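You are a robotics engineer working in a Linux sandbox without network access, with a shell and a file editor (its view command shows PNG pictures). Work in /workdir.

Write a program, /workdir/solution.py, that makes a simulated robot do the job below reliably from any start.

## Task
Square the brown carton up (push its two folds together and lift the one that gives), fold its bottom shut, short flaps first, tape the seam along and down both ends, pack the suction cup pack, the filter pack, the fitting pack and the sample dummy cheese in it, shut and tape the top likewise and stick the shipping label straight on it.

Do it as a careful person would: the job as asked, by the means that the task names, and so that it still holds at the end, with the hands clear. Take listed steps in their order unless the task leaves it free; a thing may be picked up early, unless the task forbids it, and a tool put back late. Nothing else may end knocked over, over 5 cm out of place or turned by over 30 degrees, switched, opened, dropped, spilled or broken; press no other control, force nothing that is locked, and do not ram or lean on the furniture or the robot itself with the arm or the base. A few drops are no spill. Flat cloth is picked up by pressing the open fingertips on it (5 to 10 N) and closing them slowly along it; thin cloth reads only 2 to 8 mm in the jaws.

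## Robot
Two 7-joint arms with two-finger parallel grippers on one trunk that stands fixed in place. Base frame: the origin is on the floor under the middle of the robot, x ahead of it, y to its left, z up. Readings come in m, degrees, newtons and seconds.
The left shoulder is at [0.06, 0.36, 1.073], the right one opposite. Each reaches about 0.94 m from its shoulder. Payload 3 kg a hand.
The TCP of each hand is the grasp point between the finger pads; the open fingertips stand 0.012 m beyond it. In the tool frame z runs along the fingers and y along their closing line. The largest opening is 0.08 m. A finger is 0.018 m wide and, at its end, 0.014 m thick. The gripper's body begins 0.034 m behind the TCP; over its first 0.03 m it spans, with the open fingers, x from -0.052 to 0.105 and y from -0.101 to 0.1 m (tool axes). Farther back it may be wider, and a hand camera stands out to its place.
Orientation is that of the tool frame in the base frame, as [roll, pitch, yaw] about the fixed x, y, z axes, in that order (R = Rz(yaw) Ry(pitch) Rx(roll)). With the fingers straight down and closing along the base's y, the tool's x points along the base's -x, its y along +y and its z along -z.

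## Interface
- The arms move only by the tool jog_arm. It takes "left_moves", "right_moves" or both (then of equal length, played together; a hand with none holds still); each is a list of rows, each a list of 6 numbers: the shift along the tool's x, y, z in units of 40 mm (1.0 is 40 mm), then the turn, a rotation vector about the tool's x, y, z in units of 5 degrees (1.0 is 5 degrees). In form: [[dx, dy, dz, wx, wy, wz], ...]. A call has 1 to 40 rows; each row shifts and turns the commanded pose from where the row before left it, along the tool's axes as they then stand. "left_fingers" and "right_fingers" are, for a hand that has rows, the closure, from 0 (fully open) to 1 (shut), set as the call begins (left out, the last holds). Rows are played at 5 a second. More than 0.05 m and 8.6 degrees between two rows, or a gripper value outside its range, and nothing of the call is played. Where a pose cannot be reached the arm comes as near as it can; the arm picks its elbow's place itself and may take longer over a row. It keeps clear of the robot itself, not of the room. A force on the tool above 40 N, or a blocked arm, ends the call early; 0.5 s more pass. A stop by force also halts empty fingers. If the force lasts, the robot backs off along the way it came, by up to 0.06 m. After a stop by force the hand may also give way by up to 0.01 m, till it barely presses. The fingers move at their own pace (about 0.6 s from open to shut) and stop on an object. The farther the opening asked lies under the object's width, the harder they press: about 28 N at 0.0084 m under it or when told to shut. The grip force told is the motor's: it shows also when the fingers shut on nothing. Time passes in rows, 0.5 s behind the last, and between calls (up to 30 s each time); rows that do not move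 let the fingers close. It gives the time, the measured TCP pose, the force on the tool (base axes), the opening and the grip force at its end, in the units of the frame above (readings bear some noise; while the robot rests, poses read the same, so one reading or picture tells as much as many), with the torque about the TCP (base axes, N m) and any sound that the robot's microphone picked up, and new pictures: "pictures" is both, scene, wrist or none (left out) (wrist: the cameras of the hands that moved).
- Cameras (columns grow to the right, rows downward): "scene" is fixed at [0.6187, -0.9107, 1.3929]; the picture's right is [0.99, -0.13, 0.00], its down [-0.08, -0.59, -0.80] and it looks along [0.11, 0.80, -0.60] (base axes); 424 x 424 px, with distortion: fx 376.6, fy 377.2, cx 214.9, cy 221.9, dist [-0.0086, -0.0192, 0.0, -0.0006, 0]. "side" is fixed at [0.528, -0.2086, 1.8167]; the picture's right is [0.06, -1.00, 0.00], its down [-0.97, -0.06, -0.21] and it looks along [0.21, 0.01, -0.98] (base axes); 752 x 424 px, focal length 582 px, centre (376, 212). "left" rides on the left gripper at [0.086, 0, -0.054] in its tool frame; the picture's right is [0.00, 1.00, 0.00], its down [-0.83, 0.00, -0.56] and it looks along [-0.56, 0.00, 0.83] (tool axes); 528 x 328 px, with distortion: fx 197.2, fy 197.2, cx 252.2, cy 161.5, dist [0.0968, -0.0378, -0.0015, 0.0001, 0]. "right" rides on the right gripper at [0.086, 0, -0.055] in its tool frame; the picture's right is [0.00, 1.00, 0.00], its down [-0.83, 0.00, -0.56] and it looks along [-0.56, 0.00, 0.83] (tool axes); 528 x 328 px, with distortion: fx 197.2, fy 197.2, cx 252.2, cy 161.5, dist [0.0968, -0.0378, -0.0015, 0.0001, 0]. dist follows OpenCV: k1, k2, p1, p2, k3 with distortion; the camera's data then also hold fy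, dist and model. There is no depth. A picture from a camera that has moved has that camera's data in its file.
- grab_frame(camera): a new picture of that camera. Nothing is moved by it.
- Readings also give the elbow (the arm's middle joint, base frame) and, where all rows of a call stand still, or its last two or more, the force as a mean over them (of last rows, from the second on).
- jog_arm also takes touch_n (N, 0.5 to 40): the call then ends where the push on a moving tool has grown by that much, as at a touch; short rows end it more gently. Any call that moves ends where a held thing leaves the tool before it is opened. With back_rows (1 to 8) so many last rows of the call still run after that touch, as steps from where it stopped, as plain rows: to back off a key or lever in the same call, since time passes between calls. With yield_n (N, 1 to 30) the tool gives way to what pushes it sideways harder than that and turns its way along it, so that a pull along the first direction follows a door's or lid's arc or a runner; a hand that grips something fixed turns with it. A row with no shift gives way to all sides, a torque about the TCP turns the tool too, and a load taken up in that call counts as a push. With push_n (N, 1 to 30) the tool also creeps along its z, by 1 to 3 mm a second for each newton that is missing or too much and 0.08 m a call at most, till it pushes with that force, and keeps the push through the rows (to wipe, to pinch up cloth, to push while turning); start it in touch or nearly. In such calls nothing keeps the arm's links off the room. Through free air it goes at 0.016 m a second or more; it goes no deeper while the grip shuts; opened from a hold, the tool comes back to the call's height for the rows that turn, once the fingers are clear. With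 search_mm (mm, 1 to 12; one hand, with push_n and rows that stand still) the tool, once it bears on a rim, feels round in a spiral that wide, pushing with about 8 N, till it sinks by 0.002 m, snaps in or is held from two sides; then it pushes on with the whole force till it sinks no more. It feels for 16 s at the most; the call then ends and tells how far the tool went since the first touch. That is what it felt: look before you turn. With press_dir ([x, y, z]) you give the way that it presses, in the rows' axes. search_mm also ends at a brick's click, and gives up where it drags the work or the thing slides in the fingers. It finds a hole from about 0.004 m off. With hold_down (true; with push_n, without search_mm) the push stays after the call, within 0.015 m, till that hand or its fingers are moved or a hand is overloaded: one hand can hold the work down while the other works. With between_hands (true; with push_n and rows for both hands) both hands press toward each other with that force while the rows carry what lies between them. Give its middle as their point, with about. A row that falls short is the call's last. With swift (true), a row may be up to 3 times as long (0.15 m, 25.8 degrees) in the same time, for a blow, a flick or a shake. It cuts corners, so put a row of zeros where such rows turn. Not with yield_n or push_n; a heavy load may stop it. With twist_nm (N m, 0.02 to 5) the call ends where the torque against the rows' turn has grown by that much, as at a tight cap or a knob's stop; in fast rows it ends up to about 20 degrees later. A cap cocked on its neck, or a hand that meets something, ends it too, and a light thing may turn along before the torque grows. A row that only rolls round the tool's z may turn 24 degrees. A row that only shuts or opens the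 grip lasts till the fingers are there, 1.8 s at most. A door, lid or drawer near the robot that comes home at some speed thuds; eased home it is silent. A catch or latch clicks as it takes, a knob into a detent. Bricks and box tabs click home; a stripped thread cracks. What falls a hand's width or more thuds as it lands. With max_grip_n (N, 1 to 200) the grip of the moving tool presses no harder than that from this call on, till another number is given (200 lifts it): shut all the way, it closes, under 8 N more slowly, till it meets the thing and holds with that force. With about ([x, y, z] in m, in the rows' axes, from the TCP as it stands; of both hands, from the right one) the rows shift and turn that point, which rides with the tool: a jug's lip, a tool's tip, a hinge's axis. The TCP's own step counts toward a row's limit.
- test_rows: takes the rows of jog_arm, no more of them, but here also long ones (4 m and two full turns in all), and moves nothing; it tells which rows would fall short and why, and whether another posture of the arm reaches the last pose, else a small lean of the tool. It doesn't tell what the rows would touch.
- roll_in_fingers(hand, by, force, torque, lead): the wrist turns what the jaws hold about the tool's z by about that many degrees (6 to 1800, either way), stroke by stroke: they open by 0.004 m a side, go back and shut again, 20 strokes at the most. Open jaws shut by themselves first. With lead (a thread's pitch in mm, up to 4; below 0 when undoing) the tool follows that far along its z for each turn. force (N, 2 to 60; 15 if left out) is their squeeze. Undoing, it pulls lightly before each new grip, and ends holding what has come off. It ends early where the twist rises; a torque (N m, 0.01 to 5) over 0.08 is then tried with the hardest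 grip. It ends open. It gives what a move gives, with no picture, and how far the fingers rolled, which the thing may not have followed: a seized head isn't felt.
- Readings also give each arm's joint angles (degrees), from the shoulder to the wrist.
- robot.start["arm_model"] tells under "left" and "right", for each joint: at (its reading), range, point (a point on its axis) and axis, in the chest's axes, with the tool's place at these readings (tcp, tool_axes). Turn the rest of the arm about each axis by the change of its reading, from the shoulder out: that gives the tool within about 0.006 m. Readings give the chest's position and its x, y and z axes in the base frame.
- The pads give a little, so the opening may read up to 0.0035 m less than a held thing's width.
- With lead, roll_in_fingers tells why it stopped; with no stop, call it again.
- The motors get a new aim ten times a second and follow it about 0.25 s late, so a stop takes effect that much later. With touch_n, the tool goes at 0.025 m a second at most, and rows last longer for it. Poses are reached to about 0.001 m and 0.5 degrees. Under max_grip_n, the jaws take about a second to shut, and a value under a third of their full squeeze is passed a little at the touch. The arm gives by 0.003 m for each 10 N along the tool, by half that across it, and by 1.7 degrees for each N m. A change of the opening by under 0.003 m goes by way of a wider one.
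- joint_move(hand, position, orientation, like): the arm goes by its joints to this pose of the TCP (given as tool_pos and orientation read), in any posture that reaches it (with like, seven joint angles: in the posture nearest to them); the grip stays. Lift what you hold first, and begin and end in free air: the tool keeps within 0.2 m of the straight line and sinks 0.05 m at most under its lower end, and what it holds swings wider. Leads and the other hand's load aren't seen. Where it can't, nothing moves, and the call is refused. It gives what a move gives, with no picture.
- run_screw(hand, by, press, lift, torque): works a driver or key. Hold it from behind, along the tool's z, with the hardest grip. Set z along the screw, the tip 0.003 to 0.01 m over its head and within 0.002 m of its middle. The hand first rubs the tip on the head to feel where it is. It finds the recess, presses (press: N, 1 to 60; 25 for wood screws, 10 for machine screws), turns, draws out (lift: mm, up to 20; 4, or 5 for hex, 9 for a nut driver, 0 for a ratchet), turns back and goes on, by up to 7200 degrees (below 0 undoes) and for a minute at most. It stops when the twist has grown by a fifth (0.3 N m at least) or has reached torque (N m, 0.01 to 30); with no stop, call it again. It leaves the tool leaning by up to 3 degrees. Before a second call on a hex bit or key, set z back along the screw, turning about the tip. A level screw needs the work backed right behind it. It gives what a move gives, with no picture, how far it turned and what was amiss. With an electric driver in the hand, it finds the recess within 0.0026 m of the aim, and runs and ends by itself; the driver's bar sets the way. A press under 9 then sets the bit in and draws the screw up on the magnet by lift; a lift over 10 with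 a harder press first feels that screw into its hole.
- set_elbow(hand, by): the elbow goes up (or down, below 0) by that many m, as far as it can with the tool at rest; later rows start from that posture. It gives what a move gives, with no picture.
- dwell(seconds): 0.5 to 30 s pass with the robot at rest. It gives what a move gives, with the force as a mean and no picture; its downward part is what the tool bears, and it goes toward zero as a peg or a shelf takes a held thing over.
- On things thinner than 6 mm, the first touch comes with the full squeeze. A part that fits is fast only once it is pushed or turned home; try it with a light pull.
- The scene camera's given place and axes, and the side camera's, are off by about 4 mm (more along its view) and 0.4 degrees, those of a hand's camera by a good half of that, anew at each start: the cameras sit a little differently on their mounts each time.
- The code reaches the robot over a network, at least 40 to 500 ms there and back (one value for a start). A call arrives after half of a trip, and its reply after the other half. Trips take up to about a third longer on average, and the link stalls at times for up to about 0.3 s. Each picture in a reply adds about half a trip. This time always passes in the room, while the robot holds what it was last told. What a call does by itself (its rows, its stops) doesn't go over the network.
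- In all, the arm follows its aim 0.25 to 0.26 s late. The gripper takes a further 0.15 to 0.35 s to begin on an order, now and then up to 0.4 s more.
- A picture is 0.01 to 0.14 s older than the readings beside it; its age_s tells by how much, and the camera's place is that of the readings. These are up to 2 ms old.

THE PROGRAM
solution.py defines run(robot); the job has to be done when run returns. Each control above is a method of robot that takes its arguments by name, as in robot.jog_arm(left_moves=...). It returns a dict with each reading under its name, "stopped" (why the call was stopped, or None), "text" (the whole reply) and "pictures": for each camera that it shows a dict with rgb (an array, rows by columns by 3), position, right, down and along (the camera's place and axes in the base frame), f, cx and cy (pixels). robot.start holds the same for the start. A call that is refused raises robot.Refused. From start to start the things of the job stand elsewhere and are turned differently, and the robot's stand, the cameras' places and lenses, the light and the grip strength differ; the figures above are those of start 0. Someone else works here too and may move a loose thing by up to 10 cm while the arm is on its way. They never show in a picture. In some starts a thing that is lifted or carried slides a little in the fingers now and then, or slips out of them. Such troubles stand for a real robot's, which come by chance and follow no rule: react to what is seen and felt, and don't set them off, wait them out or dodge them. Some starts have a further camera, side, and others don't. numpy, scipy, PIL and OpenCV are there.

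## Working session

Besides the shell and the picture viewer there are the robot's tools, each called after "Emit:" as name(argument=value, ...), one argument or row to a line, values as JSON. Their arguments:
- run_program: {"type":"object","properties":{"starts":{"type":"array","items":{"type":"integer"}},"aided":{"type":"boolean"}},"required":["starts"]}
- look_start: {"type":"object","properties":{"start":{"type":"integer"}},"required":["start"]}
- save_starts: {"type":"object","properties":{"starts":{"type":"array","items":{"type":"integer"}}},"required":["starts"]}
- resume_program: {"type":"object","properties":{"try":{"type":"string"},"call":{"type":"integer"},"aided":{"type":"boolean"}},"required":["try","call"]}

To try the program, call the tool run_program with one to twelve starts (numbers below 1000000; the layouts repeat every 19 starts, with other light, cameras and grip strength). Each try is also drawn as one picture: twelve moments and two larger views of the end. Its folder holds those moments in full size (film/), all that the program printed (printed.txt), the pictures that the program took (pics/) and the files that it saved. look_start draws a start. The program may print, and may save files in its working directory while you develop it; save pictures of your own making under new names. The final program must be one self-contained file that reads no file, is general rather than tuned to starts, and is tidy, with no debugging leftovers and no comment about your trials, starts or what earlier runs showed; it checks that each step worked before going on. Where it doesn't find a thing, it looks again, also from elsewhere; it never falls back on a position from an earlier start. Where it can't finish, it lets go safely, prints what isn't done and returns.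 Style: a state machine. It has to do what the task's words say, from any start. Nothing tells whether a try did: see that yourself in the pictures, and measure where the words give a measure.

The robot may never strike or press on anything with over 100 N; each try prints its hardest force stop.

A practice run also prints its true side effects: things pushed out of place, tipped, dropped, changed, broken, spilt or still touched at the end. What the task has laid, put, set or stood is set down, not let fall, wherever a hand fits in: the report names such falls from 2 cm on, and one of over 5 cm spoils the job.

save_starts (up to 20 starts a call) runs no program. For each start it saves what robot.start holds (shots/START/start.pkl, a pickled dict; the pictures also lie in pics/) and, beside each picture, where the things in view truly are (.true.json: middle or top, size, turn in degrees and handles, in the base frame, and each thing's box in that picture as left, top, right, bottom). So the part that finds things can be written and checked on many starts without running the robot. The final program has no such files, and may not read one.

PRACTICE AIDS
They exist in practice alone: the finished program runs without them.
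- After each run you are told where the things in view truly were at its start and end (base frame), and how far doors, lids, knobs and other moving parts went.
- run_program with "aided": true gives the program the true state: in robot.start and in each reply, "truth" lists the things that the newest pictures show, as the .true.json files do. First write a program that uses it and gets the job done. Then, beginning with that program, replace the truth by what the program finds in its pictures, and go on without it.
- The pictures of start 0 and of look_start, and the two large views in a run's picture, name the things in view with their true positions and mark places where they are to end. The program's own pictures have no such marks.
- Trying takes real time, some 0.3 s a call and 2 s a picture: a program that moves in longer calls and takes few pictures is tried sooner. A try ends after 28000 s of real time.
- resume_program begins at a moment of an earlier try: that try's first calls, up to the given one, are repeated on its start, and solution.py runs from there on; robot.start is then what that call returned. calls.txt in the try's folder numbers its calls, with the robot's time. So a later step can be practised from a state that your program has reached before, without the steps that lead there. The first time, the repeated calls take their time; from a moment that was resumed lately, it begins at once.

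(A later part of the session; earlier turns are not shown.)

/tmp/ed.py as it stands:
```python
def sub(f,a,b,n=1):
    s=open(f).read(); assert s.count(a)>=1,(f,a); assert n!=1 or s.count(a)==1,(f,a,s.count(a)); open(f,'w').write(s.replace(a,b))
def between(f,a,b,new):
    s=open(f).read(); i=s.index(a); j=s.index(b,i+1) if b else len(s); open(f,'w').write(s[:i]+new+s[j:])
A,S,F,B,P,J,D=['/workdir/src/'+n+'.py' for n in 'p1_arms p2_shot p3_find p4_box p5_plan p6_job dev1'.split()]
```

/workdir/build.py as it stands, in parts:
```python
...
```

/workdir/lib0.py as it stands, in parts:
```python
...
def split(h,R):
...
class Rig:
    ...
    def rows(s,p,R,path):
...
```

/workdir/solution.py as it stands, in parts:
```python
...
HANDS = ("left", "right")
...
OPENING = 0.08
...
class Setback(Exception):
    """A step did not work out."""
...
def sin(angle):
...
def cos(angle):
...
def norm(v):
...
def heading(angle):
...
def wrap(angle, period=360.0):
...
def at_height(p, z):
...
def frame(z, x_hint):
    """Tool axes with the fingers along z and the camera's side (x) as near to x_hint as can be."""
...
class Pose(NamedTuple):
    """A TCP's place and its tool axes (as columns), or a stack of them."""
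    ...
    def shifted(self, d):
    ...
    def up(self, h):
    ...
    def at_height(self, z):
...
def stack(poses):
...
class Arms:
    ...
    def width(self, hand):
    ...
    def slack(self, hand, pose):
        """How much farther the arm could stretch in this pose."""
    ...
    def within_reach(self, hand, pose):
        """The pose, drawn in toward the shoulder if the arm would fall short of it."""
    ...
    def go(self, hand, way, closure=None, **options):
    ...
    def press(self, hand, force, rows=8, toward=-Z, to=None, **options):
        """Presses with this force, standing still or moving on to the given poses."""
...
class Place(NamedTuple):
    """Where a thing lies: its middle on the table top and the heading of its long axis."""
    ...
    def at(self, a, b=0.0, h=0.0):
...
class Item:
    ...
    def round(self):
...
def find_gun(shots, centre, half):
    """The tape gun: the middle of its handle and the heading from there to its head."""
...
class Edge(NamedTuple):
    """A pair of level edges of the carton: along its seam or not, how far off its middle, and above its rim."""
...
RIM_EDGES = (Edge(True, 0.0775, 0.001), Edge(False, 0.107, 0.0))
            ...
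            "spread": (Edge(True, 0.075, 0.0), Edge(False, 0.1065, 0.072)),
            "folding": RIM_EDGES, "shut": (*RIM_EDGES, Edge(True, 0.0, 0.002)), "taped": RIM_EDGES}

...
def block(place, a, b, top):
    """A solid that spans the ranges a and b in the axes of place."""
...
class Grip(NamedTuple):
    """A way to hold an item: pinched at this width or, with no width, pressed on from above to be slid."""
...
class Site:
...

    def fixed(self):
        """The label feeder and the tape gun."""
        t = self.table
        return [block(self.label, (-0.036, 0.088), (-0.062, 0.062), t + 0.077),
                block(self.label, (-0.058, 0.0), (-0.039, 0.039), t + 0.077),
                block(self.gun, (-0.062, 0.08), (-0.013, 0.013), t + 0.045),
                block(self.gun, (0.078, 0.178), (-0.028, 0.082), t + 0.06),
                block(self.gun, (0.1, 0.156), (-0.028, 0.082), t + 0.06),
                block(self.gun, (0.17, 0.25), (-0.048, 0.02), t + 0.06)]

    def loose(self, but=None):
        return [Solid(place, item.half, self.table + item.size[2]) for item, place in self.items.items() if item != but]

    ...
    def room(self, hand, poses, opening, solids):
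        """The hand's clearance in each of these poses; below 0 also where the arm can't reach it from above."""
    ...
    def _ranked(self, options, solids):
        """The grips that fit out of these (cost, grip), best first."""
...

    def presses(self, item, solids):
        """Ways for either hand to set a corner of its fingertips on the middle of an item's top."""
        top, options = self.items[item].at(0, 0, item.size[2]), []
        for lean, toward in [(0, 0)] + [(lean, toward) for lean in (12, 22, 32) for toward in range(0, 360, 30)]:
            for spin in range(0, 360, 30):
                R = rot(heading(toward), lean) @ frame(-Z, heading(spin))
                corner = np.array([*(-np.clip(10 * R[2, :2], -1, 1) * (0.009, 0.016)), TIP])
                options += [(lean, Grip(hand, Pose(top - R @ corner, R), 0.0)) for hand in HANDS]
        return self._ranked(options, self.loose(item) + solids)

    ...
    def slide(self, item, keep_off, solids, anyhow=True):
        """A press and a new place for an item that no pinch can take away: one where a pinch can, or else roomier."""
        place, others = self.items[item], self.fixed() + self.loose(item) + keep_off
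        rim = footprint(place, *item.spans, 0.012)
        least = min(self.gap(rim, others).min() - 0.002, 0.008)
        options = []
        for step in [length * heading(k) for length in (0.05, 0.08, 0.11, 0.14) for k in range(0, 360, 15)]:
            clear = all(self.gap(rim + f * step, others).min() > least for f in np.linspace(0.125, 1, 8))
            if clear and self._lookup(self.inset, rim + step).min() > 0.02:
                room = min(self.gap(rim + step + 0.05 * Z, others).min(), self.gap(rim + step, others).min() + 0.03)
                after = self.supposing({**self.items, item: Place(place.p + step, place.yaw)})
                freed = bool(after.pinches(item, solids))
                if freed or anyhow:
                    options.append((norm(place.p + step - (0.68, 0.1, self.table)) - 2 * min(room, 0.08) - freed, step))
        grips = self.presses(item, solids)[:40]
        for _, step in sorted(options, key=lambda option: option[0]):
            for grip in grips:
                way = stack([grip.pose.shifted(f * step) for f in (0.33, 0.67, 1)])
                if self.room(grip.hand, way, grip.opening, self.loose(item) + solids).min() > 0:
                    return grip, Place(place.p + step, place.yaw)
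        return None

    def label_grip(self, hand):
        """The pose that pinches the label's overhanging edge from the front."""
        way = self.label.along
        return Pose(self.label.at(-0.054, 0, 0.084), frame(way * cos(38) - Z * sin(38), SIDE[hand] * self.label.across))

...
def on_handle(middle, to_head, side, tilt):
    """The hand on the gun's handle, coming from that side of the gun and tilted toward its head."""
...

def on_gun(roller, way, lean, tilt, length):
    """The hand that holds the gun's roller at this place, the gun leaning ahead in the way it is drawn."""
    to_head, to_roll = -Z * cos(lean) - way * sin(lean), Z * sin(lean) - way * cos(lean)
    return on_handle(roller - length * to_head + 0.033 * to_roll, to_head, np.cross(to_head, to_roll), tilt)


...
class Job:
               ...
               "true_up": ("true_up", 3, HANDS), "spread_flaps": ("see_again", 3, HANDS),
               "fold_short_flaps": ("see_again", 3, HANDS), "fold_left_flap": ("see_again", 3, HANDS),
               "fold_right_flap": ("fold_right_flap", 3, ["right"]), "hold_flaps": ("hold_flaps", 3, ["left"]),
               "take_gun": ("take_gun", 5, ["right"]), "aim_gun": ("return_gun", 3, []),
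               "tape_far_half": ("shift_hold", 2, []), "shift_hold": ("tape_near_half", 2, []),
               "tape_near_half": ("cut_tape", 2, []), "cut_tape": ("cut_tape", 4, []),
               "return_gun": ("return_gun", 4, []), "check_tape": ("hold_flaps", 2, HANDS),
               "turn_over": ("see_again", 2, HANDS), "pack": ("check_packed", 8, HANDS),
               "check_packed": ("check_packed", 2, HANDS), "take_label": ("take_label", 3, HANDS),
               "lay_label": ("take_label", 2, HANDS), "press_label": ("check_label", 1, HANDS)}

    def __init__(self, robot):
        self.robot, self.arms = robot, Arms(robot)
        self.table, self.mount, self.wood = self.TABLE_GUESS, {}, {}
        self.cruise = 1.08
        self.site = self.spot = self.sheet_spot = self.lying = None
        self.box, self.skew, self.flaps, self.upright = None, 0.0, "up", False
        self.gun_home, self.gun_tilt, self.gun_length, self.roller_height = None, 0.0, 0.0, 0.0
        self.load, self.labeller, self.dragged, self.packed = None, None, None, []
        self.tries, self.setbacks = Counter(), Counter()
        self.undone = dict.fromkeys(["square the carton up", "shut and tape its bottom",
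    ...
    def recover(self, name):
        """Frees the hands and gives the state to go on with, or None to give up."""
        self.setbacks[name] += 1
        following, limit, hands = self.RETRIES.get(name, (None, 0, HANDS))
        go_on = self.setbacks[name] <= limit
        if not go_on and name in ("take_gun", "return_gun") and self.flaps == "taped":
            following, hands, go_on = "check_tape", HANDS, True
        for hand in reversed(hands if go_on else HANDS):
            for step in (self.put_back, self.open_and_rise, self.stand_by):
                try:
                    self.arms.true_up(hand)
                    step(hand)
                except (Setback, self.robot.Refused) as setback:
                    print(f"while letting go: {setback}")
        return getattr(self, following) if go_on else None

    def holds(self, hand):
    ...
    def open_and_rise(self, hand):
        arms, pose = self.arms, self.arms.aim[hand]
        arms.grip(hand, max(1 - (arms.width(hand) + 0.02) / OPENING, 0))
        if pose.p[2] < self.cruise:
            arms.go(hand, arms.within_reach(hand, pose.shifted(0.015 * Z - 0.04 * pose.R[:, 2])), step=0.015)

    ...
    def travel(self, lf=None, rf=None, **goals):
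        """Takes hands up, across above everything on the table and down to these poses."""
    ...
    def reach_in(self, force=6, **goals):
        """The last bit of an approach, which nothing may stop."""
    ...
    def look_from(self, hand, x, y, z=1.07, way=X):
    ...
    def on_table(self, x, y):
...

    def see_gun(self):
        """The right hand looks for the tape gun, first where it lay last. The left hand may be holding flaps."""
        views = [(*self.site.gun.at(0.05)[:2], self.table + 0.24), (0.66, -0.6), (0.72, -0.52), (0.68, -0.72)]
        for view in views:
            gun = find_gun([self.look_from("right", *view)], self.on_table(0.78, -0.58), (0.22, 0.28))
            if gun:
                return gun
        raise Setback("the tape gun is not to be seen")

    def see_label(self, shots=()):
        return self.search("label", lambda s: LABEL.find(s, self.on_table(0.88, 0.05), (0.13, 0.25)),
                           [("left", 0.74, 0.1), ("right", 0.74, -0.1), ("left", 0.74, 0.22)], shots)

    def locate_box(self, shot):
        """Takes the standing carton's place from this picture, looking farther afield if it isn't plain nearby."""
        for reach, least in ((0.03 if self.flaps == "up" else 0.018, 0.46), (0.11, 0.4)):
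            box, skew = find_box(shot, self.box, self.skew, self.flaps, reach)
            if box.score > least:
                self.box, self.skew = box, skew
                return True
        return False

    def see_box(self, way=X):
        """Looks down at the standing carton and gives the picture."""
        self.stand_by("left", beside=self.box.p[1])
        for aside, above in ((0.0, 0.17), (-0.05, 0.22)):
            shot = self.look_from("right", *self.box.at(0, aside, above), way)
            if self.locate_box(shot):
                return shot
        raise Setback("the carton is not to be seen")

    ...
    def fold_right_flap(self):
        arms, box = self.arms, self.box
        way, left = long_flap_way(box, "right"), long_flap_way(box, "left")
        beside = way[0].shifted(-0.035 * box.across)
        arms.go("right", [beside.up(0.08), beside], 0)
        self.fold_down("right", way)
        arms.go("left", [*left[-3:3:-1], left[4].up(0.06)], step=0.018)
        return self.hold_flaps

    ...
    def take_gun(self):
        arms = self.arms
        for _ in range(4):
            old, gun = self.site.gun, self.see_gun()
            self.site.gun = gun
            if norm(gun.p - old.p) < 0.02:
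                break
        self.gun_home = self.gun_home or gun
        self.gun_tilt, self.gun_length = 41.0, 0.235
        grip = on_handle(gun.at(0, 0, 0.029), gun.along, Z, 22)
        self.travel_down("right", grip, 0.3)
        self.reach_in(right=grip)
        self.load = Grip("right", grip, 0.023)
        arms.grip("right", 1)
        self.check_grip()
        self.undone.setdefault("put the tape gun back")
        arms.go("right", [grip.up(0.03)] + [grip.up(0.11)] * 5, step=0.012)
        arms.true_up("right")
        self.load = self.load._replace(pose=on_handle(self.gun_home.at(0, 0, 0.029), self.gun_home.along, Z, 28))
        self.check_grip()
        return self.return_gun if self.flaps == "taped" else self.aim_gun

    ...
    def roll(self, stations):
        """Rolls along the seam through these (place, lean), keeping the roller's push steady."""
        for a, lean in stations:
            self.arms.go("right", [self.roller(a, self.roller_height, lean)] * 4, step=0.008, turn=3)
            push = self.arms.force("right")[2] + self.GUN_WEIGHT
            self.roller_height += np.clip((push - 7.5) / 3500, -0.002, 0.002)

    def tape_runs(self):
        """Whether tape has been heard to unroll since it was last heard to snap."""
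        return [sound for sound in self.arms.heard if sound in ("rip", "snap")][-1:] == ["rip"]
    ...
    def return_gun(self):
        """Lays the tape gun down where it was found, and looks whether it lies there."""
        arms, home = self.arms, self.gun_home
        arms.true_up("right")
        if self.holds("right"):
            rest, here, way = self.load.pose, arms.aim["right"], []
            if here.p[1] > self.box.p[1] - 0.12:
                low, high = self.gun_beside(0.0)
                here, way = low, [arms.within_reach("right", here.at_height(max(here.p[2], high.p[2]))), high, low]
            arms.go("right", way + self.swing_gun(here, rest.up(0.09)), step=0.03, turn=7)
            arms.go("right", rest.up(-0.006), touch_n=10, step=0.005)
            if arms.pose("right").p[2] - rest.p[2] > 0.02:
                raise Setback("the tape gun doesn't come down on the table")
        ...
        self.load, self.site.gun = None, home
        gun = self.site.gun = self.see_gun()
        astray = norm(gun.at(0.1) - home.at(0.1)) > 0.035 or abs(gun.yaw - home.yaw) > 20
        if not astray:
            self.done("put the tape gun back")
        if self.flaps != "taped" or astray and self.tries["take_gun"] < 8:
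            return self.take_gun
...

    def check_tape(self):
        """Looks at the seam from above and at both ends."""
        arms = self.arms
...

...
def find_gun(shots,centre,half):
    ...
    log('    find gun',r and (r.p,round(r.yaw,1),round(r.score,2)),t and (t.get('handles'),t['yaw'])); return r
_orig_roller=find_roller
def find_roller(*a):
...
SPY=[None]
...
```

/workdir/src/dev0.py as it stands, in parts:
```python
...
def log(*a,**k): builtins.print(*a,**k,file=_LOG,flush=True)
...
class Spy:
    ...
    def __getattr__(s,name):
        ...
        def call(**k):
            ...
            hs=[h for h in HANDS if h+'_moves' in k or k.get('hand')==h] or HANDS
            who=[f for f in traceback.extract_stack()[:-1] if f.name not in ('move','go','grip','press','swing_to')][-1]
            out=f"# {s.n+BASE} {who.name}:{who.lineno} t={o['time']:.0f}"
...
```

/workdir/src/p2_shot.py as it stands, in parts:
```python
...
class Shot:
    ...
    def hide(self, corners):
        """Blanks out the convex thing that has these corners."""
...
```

```bash
cd /workdir && cat > /tmp/e.py <<'EOF'
exec(open('/tmp/ed.py').read())
sub(B,'''            "folding": RIM_EDGES, "shut": (*RIM_EDGES, Edge(True, 0.0, 0.002)), "taped": RIM_EDGES}''',
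'''            "folding": RIM_EDGES, "ajar": RIM_EDGES, "shut": (*RIM_EDGES, Edge(True, 0.0, 0.002)), "taped": RIM_EDGES}''')
between(P,'    def fixed(self):','    def loose(self','''    def fixed(self):
        """The label feeder and, unless it has fallen somewhere, the tape gun."""
        parts = [(self.label, (-0.036, 0.088), (-0.062, 0.062), 0.077), (self.label, (-0.058, 0), (-0.039, 0.039), 0.077),
                 (self.gun, (-0.062, 0.08), (-0.013, 0.013), 0.045), (self.gun, (0.078, 0.178), (-0.028, 0.082), 0.06),
                 (self.gun, (0.17, 0.25), (-0.048, 0.02), 0.06)]
        return [block(place, a, b, self.table + height) for place, a, b, height in parts if place]

''')
sub(P,'''    def presses(self, item, solids):
        """Ways for either hand to set a corner of its fingertips on the middle of an item's top."""
        top, options = self.items[item].at(0, 0, item.size[2]), []
''','''    def presses(self, top, solids, hands=HANDS):
        """Ways for these hands to set a corner of their fingertips on this point of a thing's top."""
        options = []
''')
sub(P,'''Grip(hand, Pose(top - R @ corner, R), 0.0)) for hand in HANDS]
        return self._ranked(options, self.loose(item) + solids)''','''Grip(hand, Pose(top - R @ corner, R), 0.0)) for hand in hands]
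        return self._ranked(options, solids)''')
sub(P,"grips = self.presses(item, solids)[:40]","grips = self.presses(place.at(0, 0, item.size[2]), self.loose(item) + solids)[:40]")
sub(P,'''    def label_grip(self, hand):''','''    def gun_slide(self, gun, face, goal, solids):
        """A press on a fallen gun's head, and the hand's way that slides it past the carton and on to goal."""
        step = goal - gun.at(0.09)
        for grip in self.presses(gun.at(0.13, 0.02 * face, 0.058), solids, ["right"]):
            way = [grip.pose.shifted(f * step[1] * Y + max(3 * f - 2, 0) * step[0] * X) for f in np.linspace(0, 1, 7)]
            if self.room("right", stack(way), grip.opening, solids).min() > 0:
                return grip, way
        raise Setback("the right hand can't get at the fallen tape gun")

    def gun_turn(self, gun, face, goal, solids):
        """A pinch at the end of a fallen gun's handle, the gun's place at goal with its hub up, and the hand there."""
        def pinch(place, tilt, camera):
            return Pose(place.at(-0.041, 0, 0.024), frame(place.along * sin(tilt) - Z * cos(tilt), camera * place.along))

        head = block(gun, (0.05, 0.25), (-0.085, 0.085), self.table + 0.06)
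        for yaw, camera, tilt in product((0, -25), (-face, face), (12, 26, 0, -15)):
            place = Place(goal - 0.09 * heading(yaw), yaw)
            start, end = pinch(gun, tilt, camera), pinch(place, 15, camera * face)
            if all(self.room("right", stack([pose]), 0.05, things)[0] > 0
                   for pose, things in ((start, solids + [head]), (end, solids))):
                return Grip("right", start, 0.024), place, end
        return None

    def label_grip(self, hand):''')

sub(J,'''               "check_packed": ("check_packed", 2, HANDS), "take_label": ("take_label", 3, HANDS),
               "lay_label": ("take_label", 2, HANDS), "press_label": ("check_label", 1, HANDS)}
''','''               "check_packed": ("check_packed", 2, HANDS), "take_label": ("take_label", 3, HANDS),
               "lay_label": ("take_label", 2, HANDS), "press_label": ("check_label", 1, HANDS),
               "fetch_gun": ("fetch_gun", 6, HANDS)}
    TAPING = ("tape_far_half", "shift_hold", "tape_near_half", "cut_tape")
''')
sub(J,'''        self.setbacks[name] += 1
''','''        if name in self.TAPING and not self.holds("right"):
            name = "fetch_gun"
        self.setbacks[name] += 1
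''')
sub(J,'''        if not go_on and name in ("take_gun", "return_gun") and self.flaps == "taped":''','''        if not go_on and name in ("take_gun", "return_gun", "fetch_gun") and self.flaps == "taped":''')
sub(J,'''        arms.grip(hand, max(1 - (arms.width(hand) + 0.02) / OPENING, 0))
''','''        arms.grip(hand, max(1 - (arms.width(hand) + 0.02) / OPENING, 0), max_grip_n=200)
''')
between(J,'    def see_gun(self):','    def see_label(','''    def see_gun(self):
        """The tape gun, if it lies ready to be taken; else None. The left hand may be holding flaps."""
        views = [(*self.site.gun.at(0.05)[:2], self.table + 0.24), (0.66, -0.6), (0.72, -0.52), (0.68, -0.72)]
        for view in views:
            gun = find_gun([self.look_from("right", *view)], self.on_table(0.78, -0.58), (0.22, 0.28))
            if gun:
                return gun if self.lies_ready(gun) else None
        return None

    def lies_ready(self, gun):
        clear = self.box.p[1] - max(gun.p[1], gun.at(0.128)[1]) > 0.19
        return clear and abs(wrap(gun.yaw)) < 50 and self.arms.slack("right", on_lying_gun(gun).up(0.11)) > 0

    def see_fallen_gun(self):
        """Looks beside and behind the carton for the gun, and then from nearer. Gives its place and its face."""
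        box, shots, found = self.box, [], None
        corners = [box.at(*k) for k in product((-0.112, 0.112), (-0.082, 0.082), (0.006, self.table - box.p[2]))]
        views = [(0.68, -0.58, 1.07, X), (0.78, box.p[1] - 0.12, 1.07, X), (0.8, box.p[1] - 0.1, 1.07, Y),
                 (0.62, box.p[1] - 0.2, 1.07, X), (0.78, box.p[1] + 0.02, 1.07, X)]
        while views:
            shots.append(self.look_from("right", *views.pop(0)))
            shots[-1].hide(corners)
            first_sight, found = not found, find_fallen_gun(shots, self.on_table(0.74, -0.42), (0.26, 0.42))
            if found and first_sight:
                views = [(*(found[0].at(0.06) + 0.02 * X)[:2], 1.05, X)]
        if not found:
            raise Setback("the tape gun is not to be seen")
        return found

''')
sub(J,'''def on_gun(roller, way''','''def on_lying_gun(gun, tilt=22):
    return on_handle(gun.at(0, 0, 0.029), gun.along, Z, tilt)


def on_gun(roller, way''')
sub(J,'''            old, gun = self.site.gun, self.see_gun()
            self.site.gun = gun
''','''            old, gun = self.site.gun, self.see_gun()
            if gun is None:
                return self.fetch_gun
            self.site.gun = gun
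''')
sub(J,"        grip = on_handle(gun.at(0, 0, 0.029), gun.along, Z, 22)\n","        grip = on_lying_gun(gun)\n")
sub(J,"pose=on_handle(self.gun_home.at(0, 0, 0.029), self.gun_home.along, Z, 28))","pose=on_lying_gun(self.gun_home, 28))")
sub(J,'''            self.roller_height += np.clip((push - 7.5) / 3500, -0.002, 0.002)
''','''            self.roller_height += np.clip((push - 7.5) / 3500, -0.002, 0.002)
            if not self.holds("right"):
                raise Setback("the tape gun has slipped out")
''')
sub(J,'''        gun = self.site.gun = self.see_gun()
        astray =''','''        gun = self.see_gun()
        if gun is None:
            return self.fetch_gun
        self.site.gun = gun
        astray =''')
sub(J,'''    def check_tape(self):''','''    def fetch_gun(self):
        """Looks for a tape gun that has fallen, and takes one step toward having it lie ready."""
        site = self.site
        if self.tries["fetch_gun"] > 14:
            raise Setback("the tape gun doesn't come to lie ready")
        if self.arms.aim["left"].p[2] < self.cruise - 0.02:
            self.open_and_rise("left")
        self.flaps, site.gun = "taped" if self.flaps == "taped" else "ajar", None
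        self.see_box()
        gun, face = self.see_fallen_gun()
        if face > 0 and self.lies_ready(gun):
            site.gun = gun
            return self.take_gun if self.flaps == "taped" else self.fold_right_flap
        solids = site.loose() + [block(self.box, (-0.11, 0.11), (-0.08, 0.08), self.box.p[2] + 0.03)]
        goal = self.on_table(max(0.72, site.edge + 0.16), self.box.p[1] - 0.36)
        turn = norm(gun.at(0.09) - goal) < 0.13 and site.gun_turn(gun, face, goal, solids)
        if turn:
            self.turn_gun(gun, *turn)
        else:
            self.slide_gun(*site.gun_slide(gun, face, goal, solids))
        return self.fetch_gun

    def slide_gun(self, grip, way):
        """Comes in over the way along which the gun is to slide, presses on its head and draws it out."""
        arms = self.arms
        self.travel(right=way[-1].up(0.1), rf=grip.closure)
        arms.go("right", [arms.within_reach("right", pose.up(0.09)) for pose in way[::-1]], step=0.02)
        if not arms.go("right", grip.pose.up(-0.025), touch_n=3, step=0.005):
            raise Setback("the tape gun's head is not to be felt")
        arms.press("right", 10)
        arms.press("right", 10, to=[pose.at_height(arms.aim["right"].p[2]) for pose in way[1:]], step=0.012)
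        arms.go("right", arms.within_reach("right", arms.aim["right"].up(0.09)), step=0.02)

    def turn_gun(self, gun, grip, goal, end):
        """Lets the gun hang from a light pinch, turns it and lays it down over its head, with its hub up."""
        arms = self.arms
        self.travel(right=arms.within_reach("right", grip.pose.up(0.09)), rf=grip.closure)
        self.reach_in(right=grip.pose)
        self.load = grip._replace(pose=None)
        arms.go("right", [grip.pose] * 7, 1, max_grip_n=14)
        way = [Pose(gun.at(0.08, 0, 0.33), frame(-Z, grip.pose.R[:, 0])), Pose(goal.at(0.11, 0, 0.33), end.R)]
        arms.go("right", [arms.within_reach("right", pose) for pose in way], step=0.02, turn=6)
        if not arms.go("right", arms.aim["right"].up(-0.08), touch_n=2, step=0.004):
            raise Setback("the tape gun doesn't hang from the fingers")
        arc = [arms.aim["right"].shifted(-0.28 * (sin(k) * goal.along + (1 - cos(k)) * Z)) for k in (10, 20, 30)]
        arms.press("right", 2, to=arc, step=0.008)
        arms.go("right", [arc[-1].shifted(-0.06 * (goal.along + Z)), end.up(0.03)], step=0.012)
        arms.go("right", end.up(-0.004), touch_n=6, step=0.004)
        arms.grip("right", grip.closure, max_grip_n=200)
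        self.load = None
        arms.go("right", arms.aim["right"].up(0.1), step=0.025)

    def check_tape(self):''')
sub(J,'''        arms.go("left", [*left[-3:3:-1], left[4].up(0.06)], step=0.018)
''','''        if self.flaps != "ajar":
            arms.go("left", [*left[-3:3:-1], left[4].up(0.06)], step=0.018)
''')
sub(D,'''_orig_roller=find_roller''','''_orig_fallen=find_fallen_gun
def find_fallen_gun(*a):
    r=_orig_fallen(*a); t=SPY[0].fresh.get('blue tape gun')
    log('    fallen gun',r and (r[0].p[:2],round(wrap(r[0].yaw)),r[1]),t and (t.get('handles'),t['yaw'],t['tilt'])); return r
_orig_roller=find_roller''')
EOF
python3 - < /tmp/e.py
cat > /tmp/gd.py <<'EOF'

# ---- gun drop injection (practice only)
import os
_K=int(os.getcwd().split('start')[-1]); _rng=np.random.default_rng(_K)
_WHEN=[('aim_gun',0,.55),('aim_gun',0,.7),('aim_gun',0,.85),('aim_gun',0,1),('tape_far_half',-1,.7),('aim_gun',0,.45),
       ('return_gun',0,.2),('return_gun',0,.45),('tape_near_half',0,1),('aim_gun',0,.63),('aim_gun',0,.35),('tape_far_half',-1,1)][_K%12]
_done=[False]; _get=Spy.__getattr__
def _inject(s,name):
    f=_get(s,name)
    if name!='jog_arm': return f
    def call(**k):
        who=[x for x in traceback.extract_stack()[:-1] if x.name not in ('move','go','grip','press')][-1]
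        hit=getattr(s,'state',None)==_WHEN[0] and 'right_moves' in k and not _done[0]
        if hit and _WHEN[1]==-1: hit=who.name=='tape_far_half' and len(k['right_moves'])>6
        if not hit: return f(**k)
        _done[0]=True; rows=k['right_moves']; n=max(1,round(len(rows)*_WHEN[2])); log('DROP',_WHEN,n,len(rows))
        f(right_moves=rows[:n]); z=[[0]*6]
        f(right_moves=z*5,right_fingers=.62); f(right_moves=z*3,right_fingers=.4); o=dict(f(right_moves=z*5,right_fingers=1))
        o['stopped']='the held thing left the tool (injected)'; return o
    return call
Spy.__getattr__=_inject
EOF
sed -i "s/not in ('move','go','grip','press','swing_to')/not in ('move','go','grip','press','swing_to','call')/" src/dev0.py
python3 build.py --stop turn_over --extra /tmp/gd.py; python3 - < /tmp/lint.py; grep -n "^STATES" solution.py
```

```text
2316 lines
noattr Item find_tumbled
unused glimpsed points
unused glimpsed shot
noattr Cheese upright
noattr Cheese pattern
noattr Pack upright
noattr Pack upright
2178:STATES=['aim_gun', 'check_label', 'check_packed', 'check_tape', 'clear_room', 'cut_tape', 'fetch_gun', 'fold_left_flap', 'fold_right_flap', 'fold_short_flaps', 'hold_flaps', 'lay_label', 'lay_straight', 'pack', 'press_label', 'return_gun', 'see_again', 'shift_hold', 'spread_flaps', 'square_up', 'stand_up', 'survey', 'take_gun', 'take_label', 'tape_far_half', 'tape_near_half', 'true_up', 'turn_over']
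```

```bash
cd /workdir && ls && cat /tmp/gd.py && wc -l src/*.py
```

```text
__pycache__
build.py
camu.py
e0.py
e1.py
exp_square.py
k1.py
kin.py
l.sh
layouts.py
lg.sh
lib0.py
mont.py
pics
runs
shots
solution.py
src
src_bak_0200
src_bak_0300
src_bak_0330
src_bak_0410
src_bak_2330
start0
v
vt.py

# ---- gun drop injection (practice only)
import os
_K=int(os.getcwd().split('start')[-1]); _rng=np.random.default_rng(_K)
_WHEN=[('aim_gun',0,.55),('aim_gun',0,.7),('aim_gun',0,.85),('aim_gun',0,1),('tape_far_half',-1,.7),('aim_gun',0,.45),
       ('return_gun',0,.2),('return_gun',0,.45),('tape_near_half',0,1),('aim_gun',0,.63),('aim_gun',0,.35),('tape_far_half',-1,1)][_K%12]
_done=[False]; _get=Spy.__getattr__
def _inject(s,name):
    f=_get(s,name)
    if name!='jog_arm': return f
    def call(**k):
        who=[x for x in traceback.extract_stack()[:-1] if x.name not in ('move','go','grip','press')][-1]
        hit=getattr(s,'state',None)==_WHEN[0] and 'right_moves' in k and not _done[0]
        if hit and _WHEN[1]==-1: hit=who.name=='tape_far_half' and len(k['right_moves'])>6
        if not hit: return f(**k)
        _done[0]=True; rows=k['right_moves']; n=max(1,round(len(rows)*_WHEN[2])); log('DROP',_WHEN,n,len(rows))
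        f(right_moves=rows[:n]); z=[[0]*6]
        f(right_moves=z*5,right_fingers=.62); f(right_moves=z*3,right_fingers=.4); o=dict(f(right_moves=z*5,right_fingers=1))
        o['stopped']='the held thing left the tool (injected)'; return o
    return call
Spy.__getattr__=_inject
    48 src/dev0.py
   113 src/dev1.py
   268 src/p1_arms.py
   130 src/p2_shot.py
   266 src/p3_find.py
    61 src/p4_box.py
   347 src/p5_plan.py
  1057 src/p6_job.py
    23 src/t1.py
  2313 total
```

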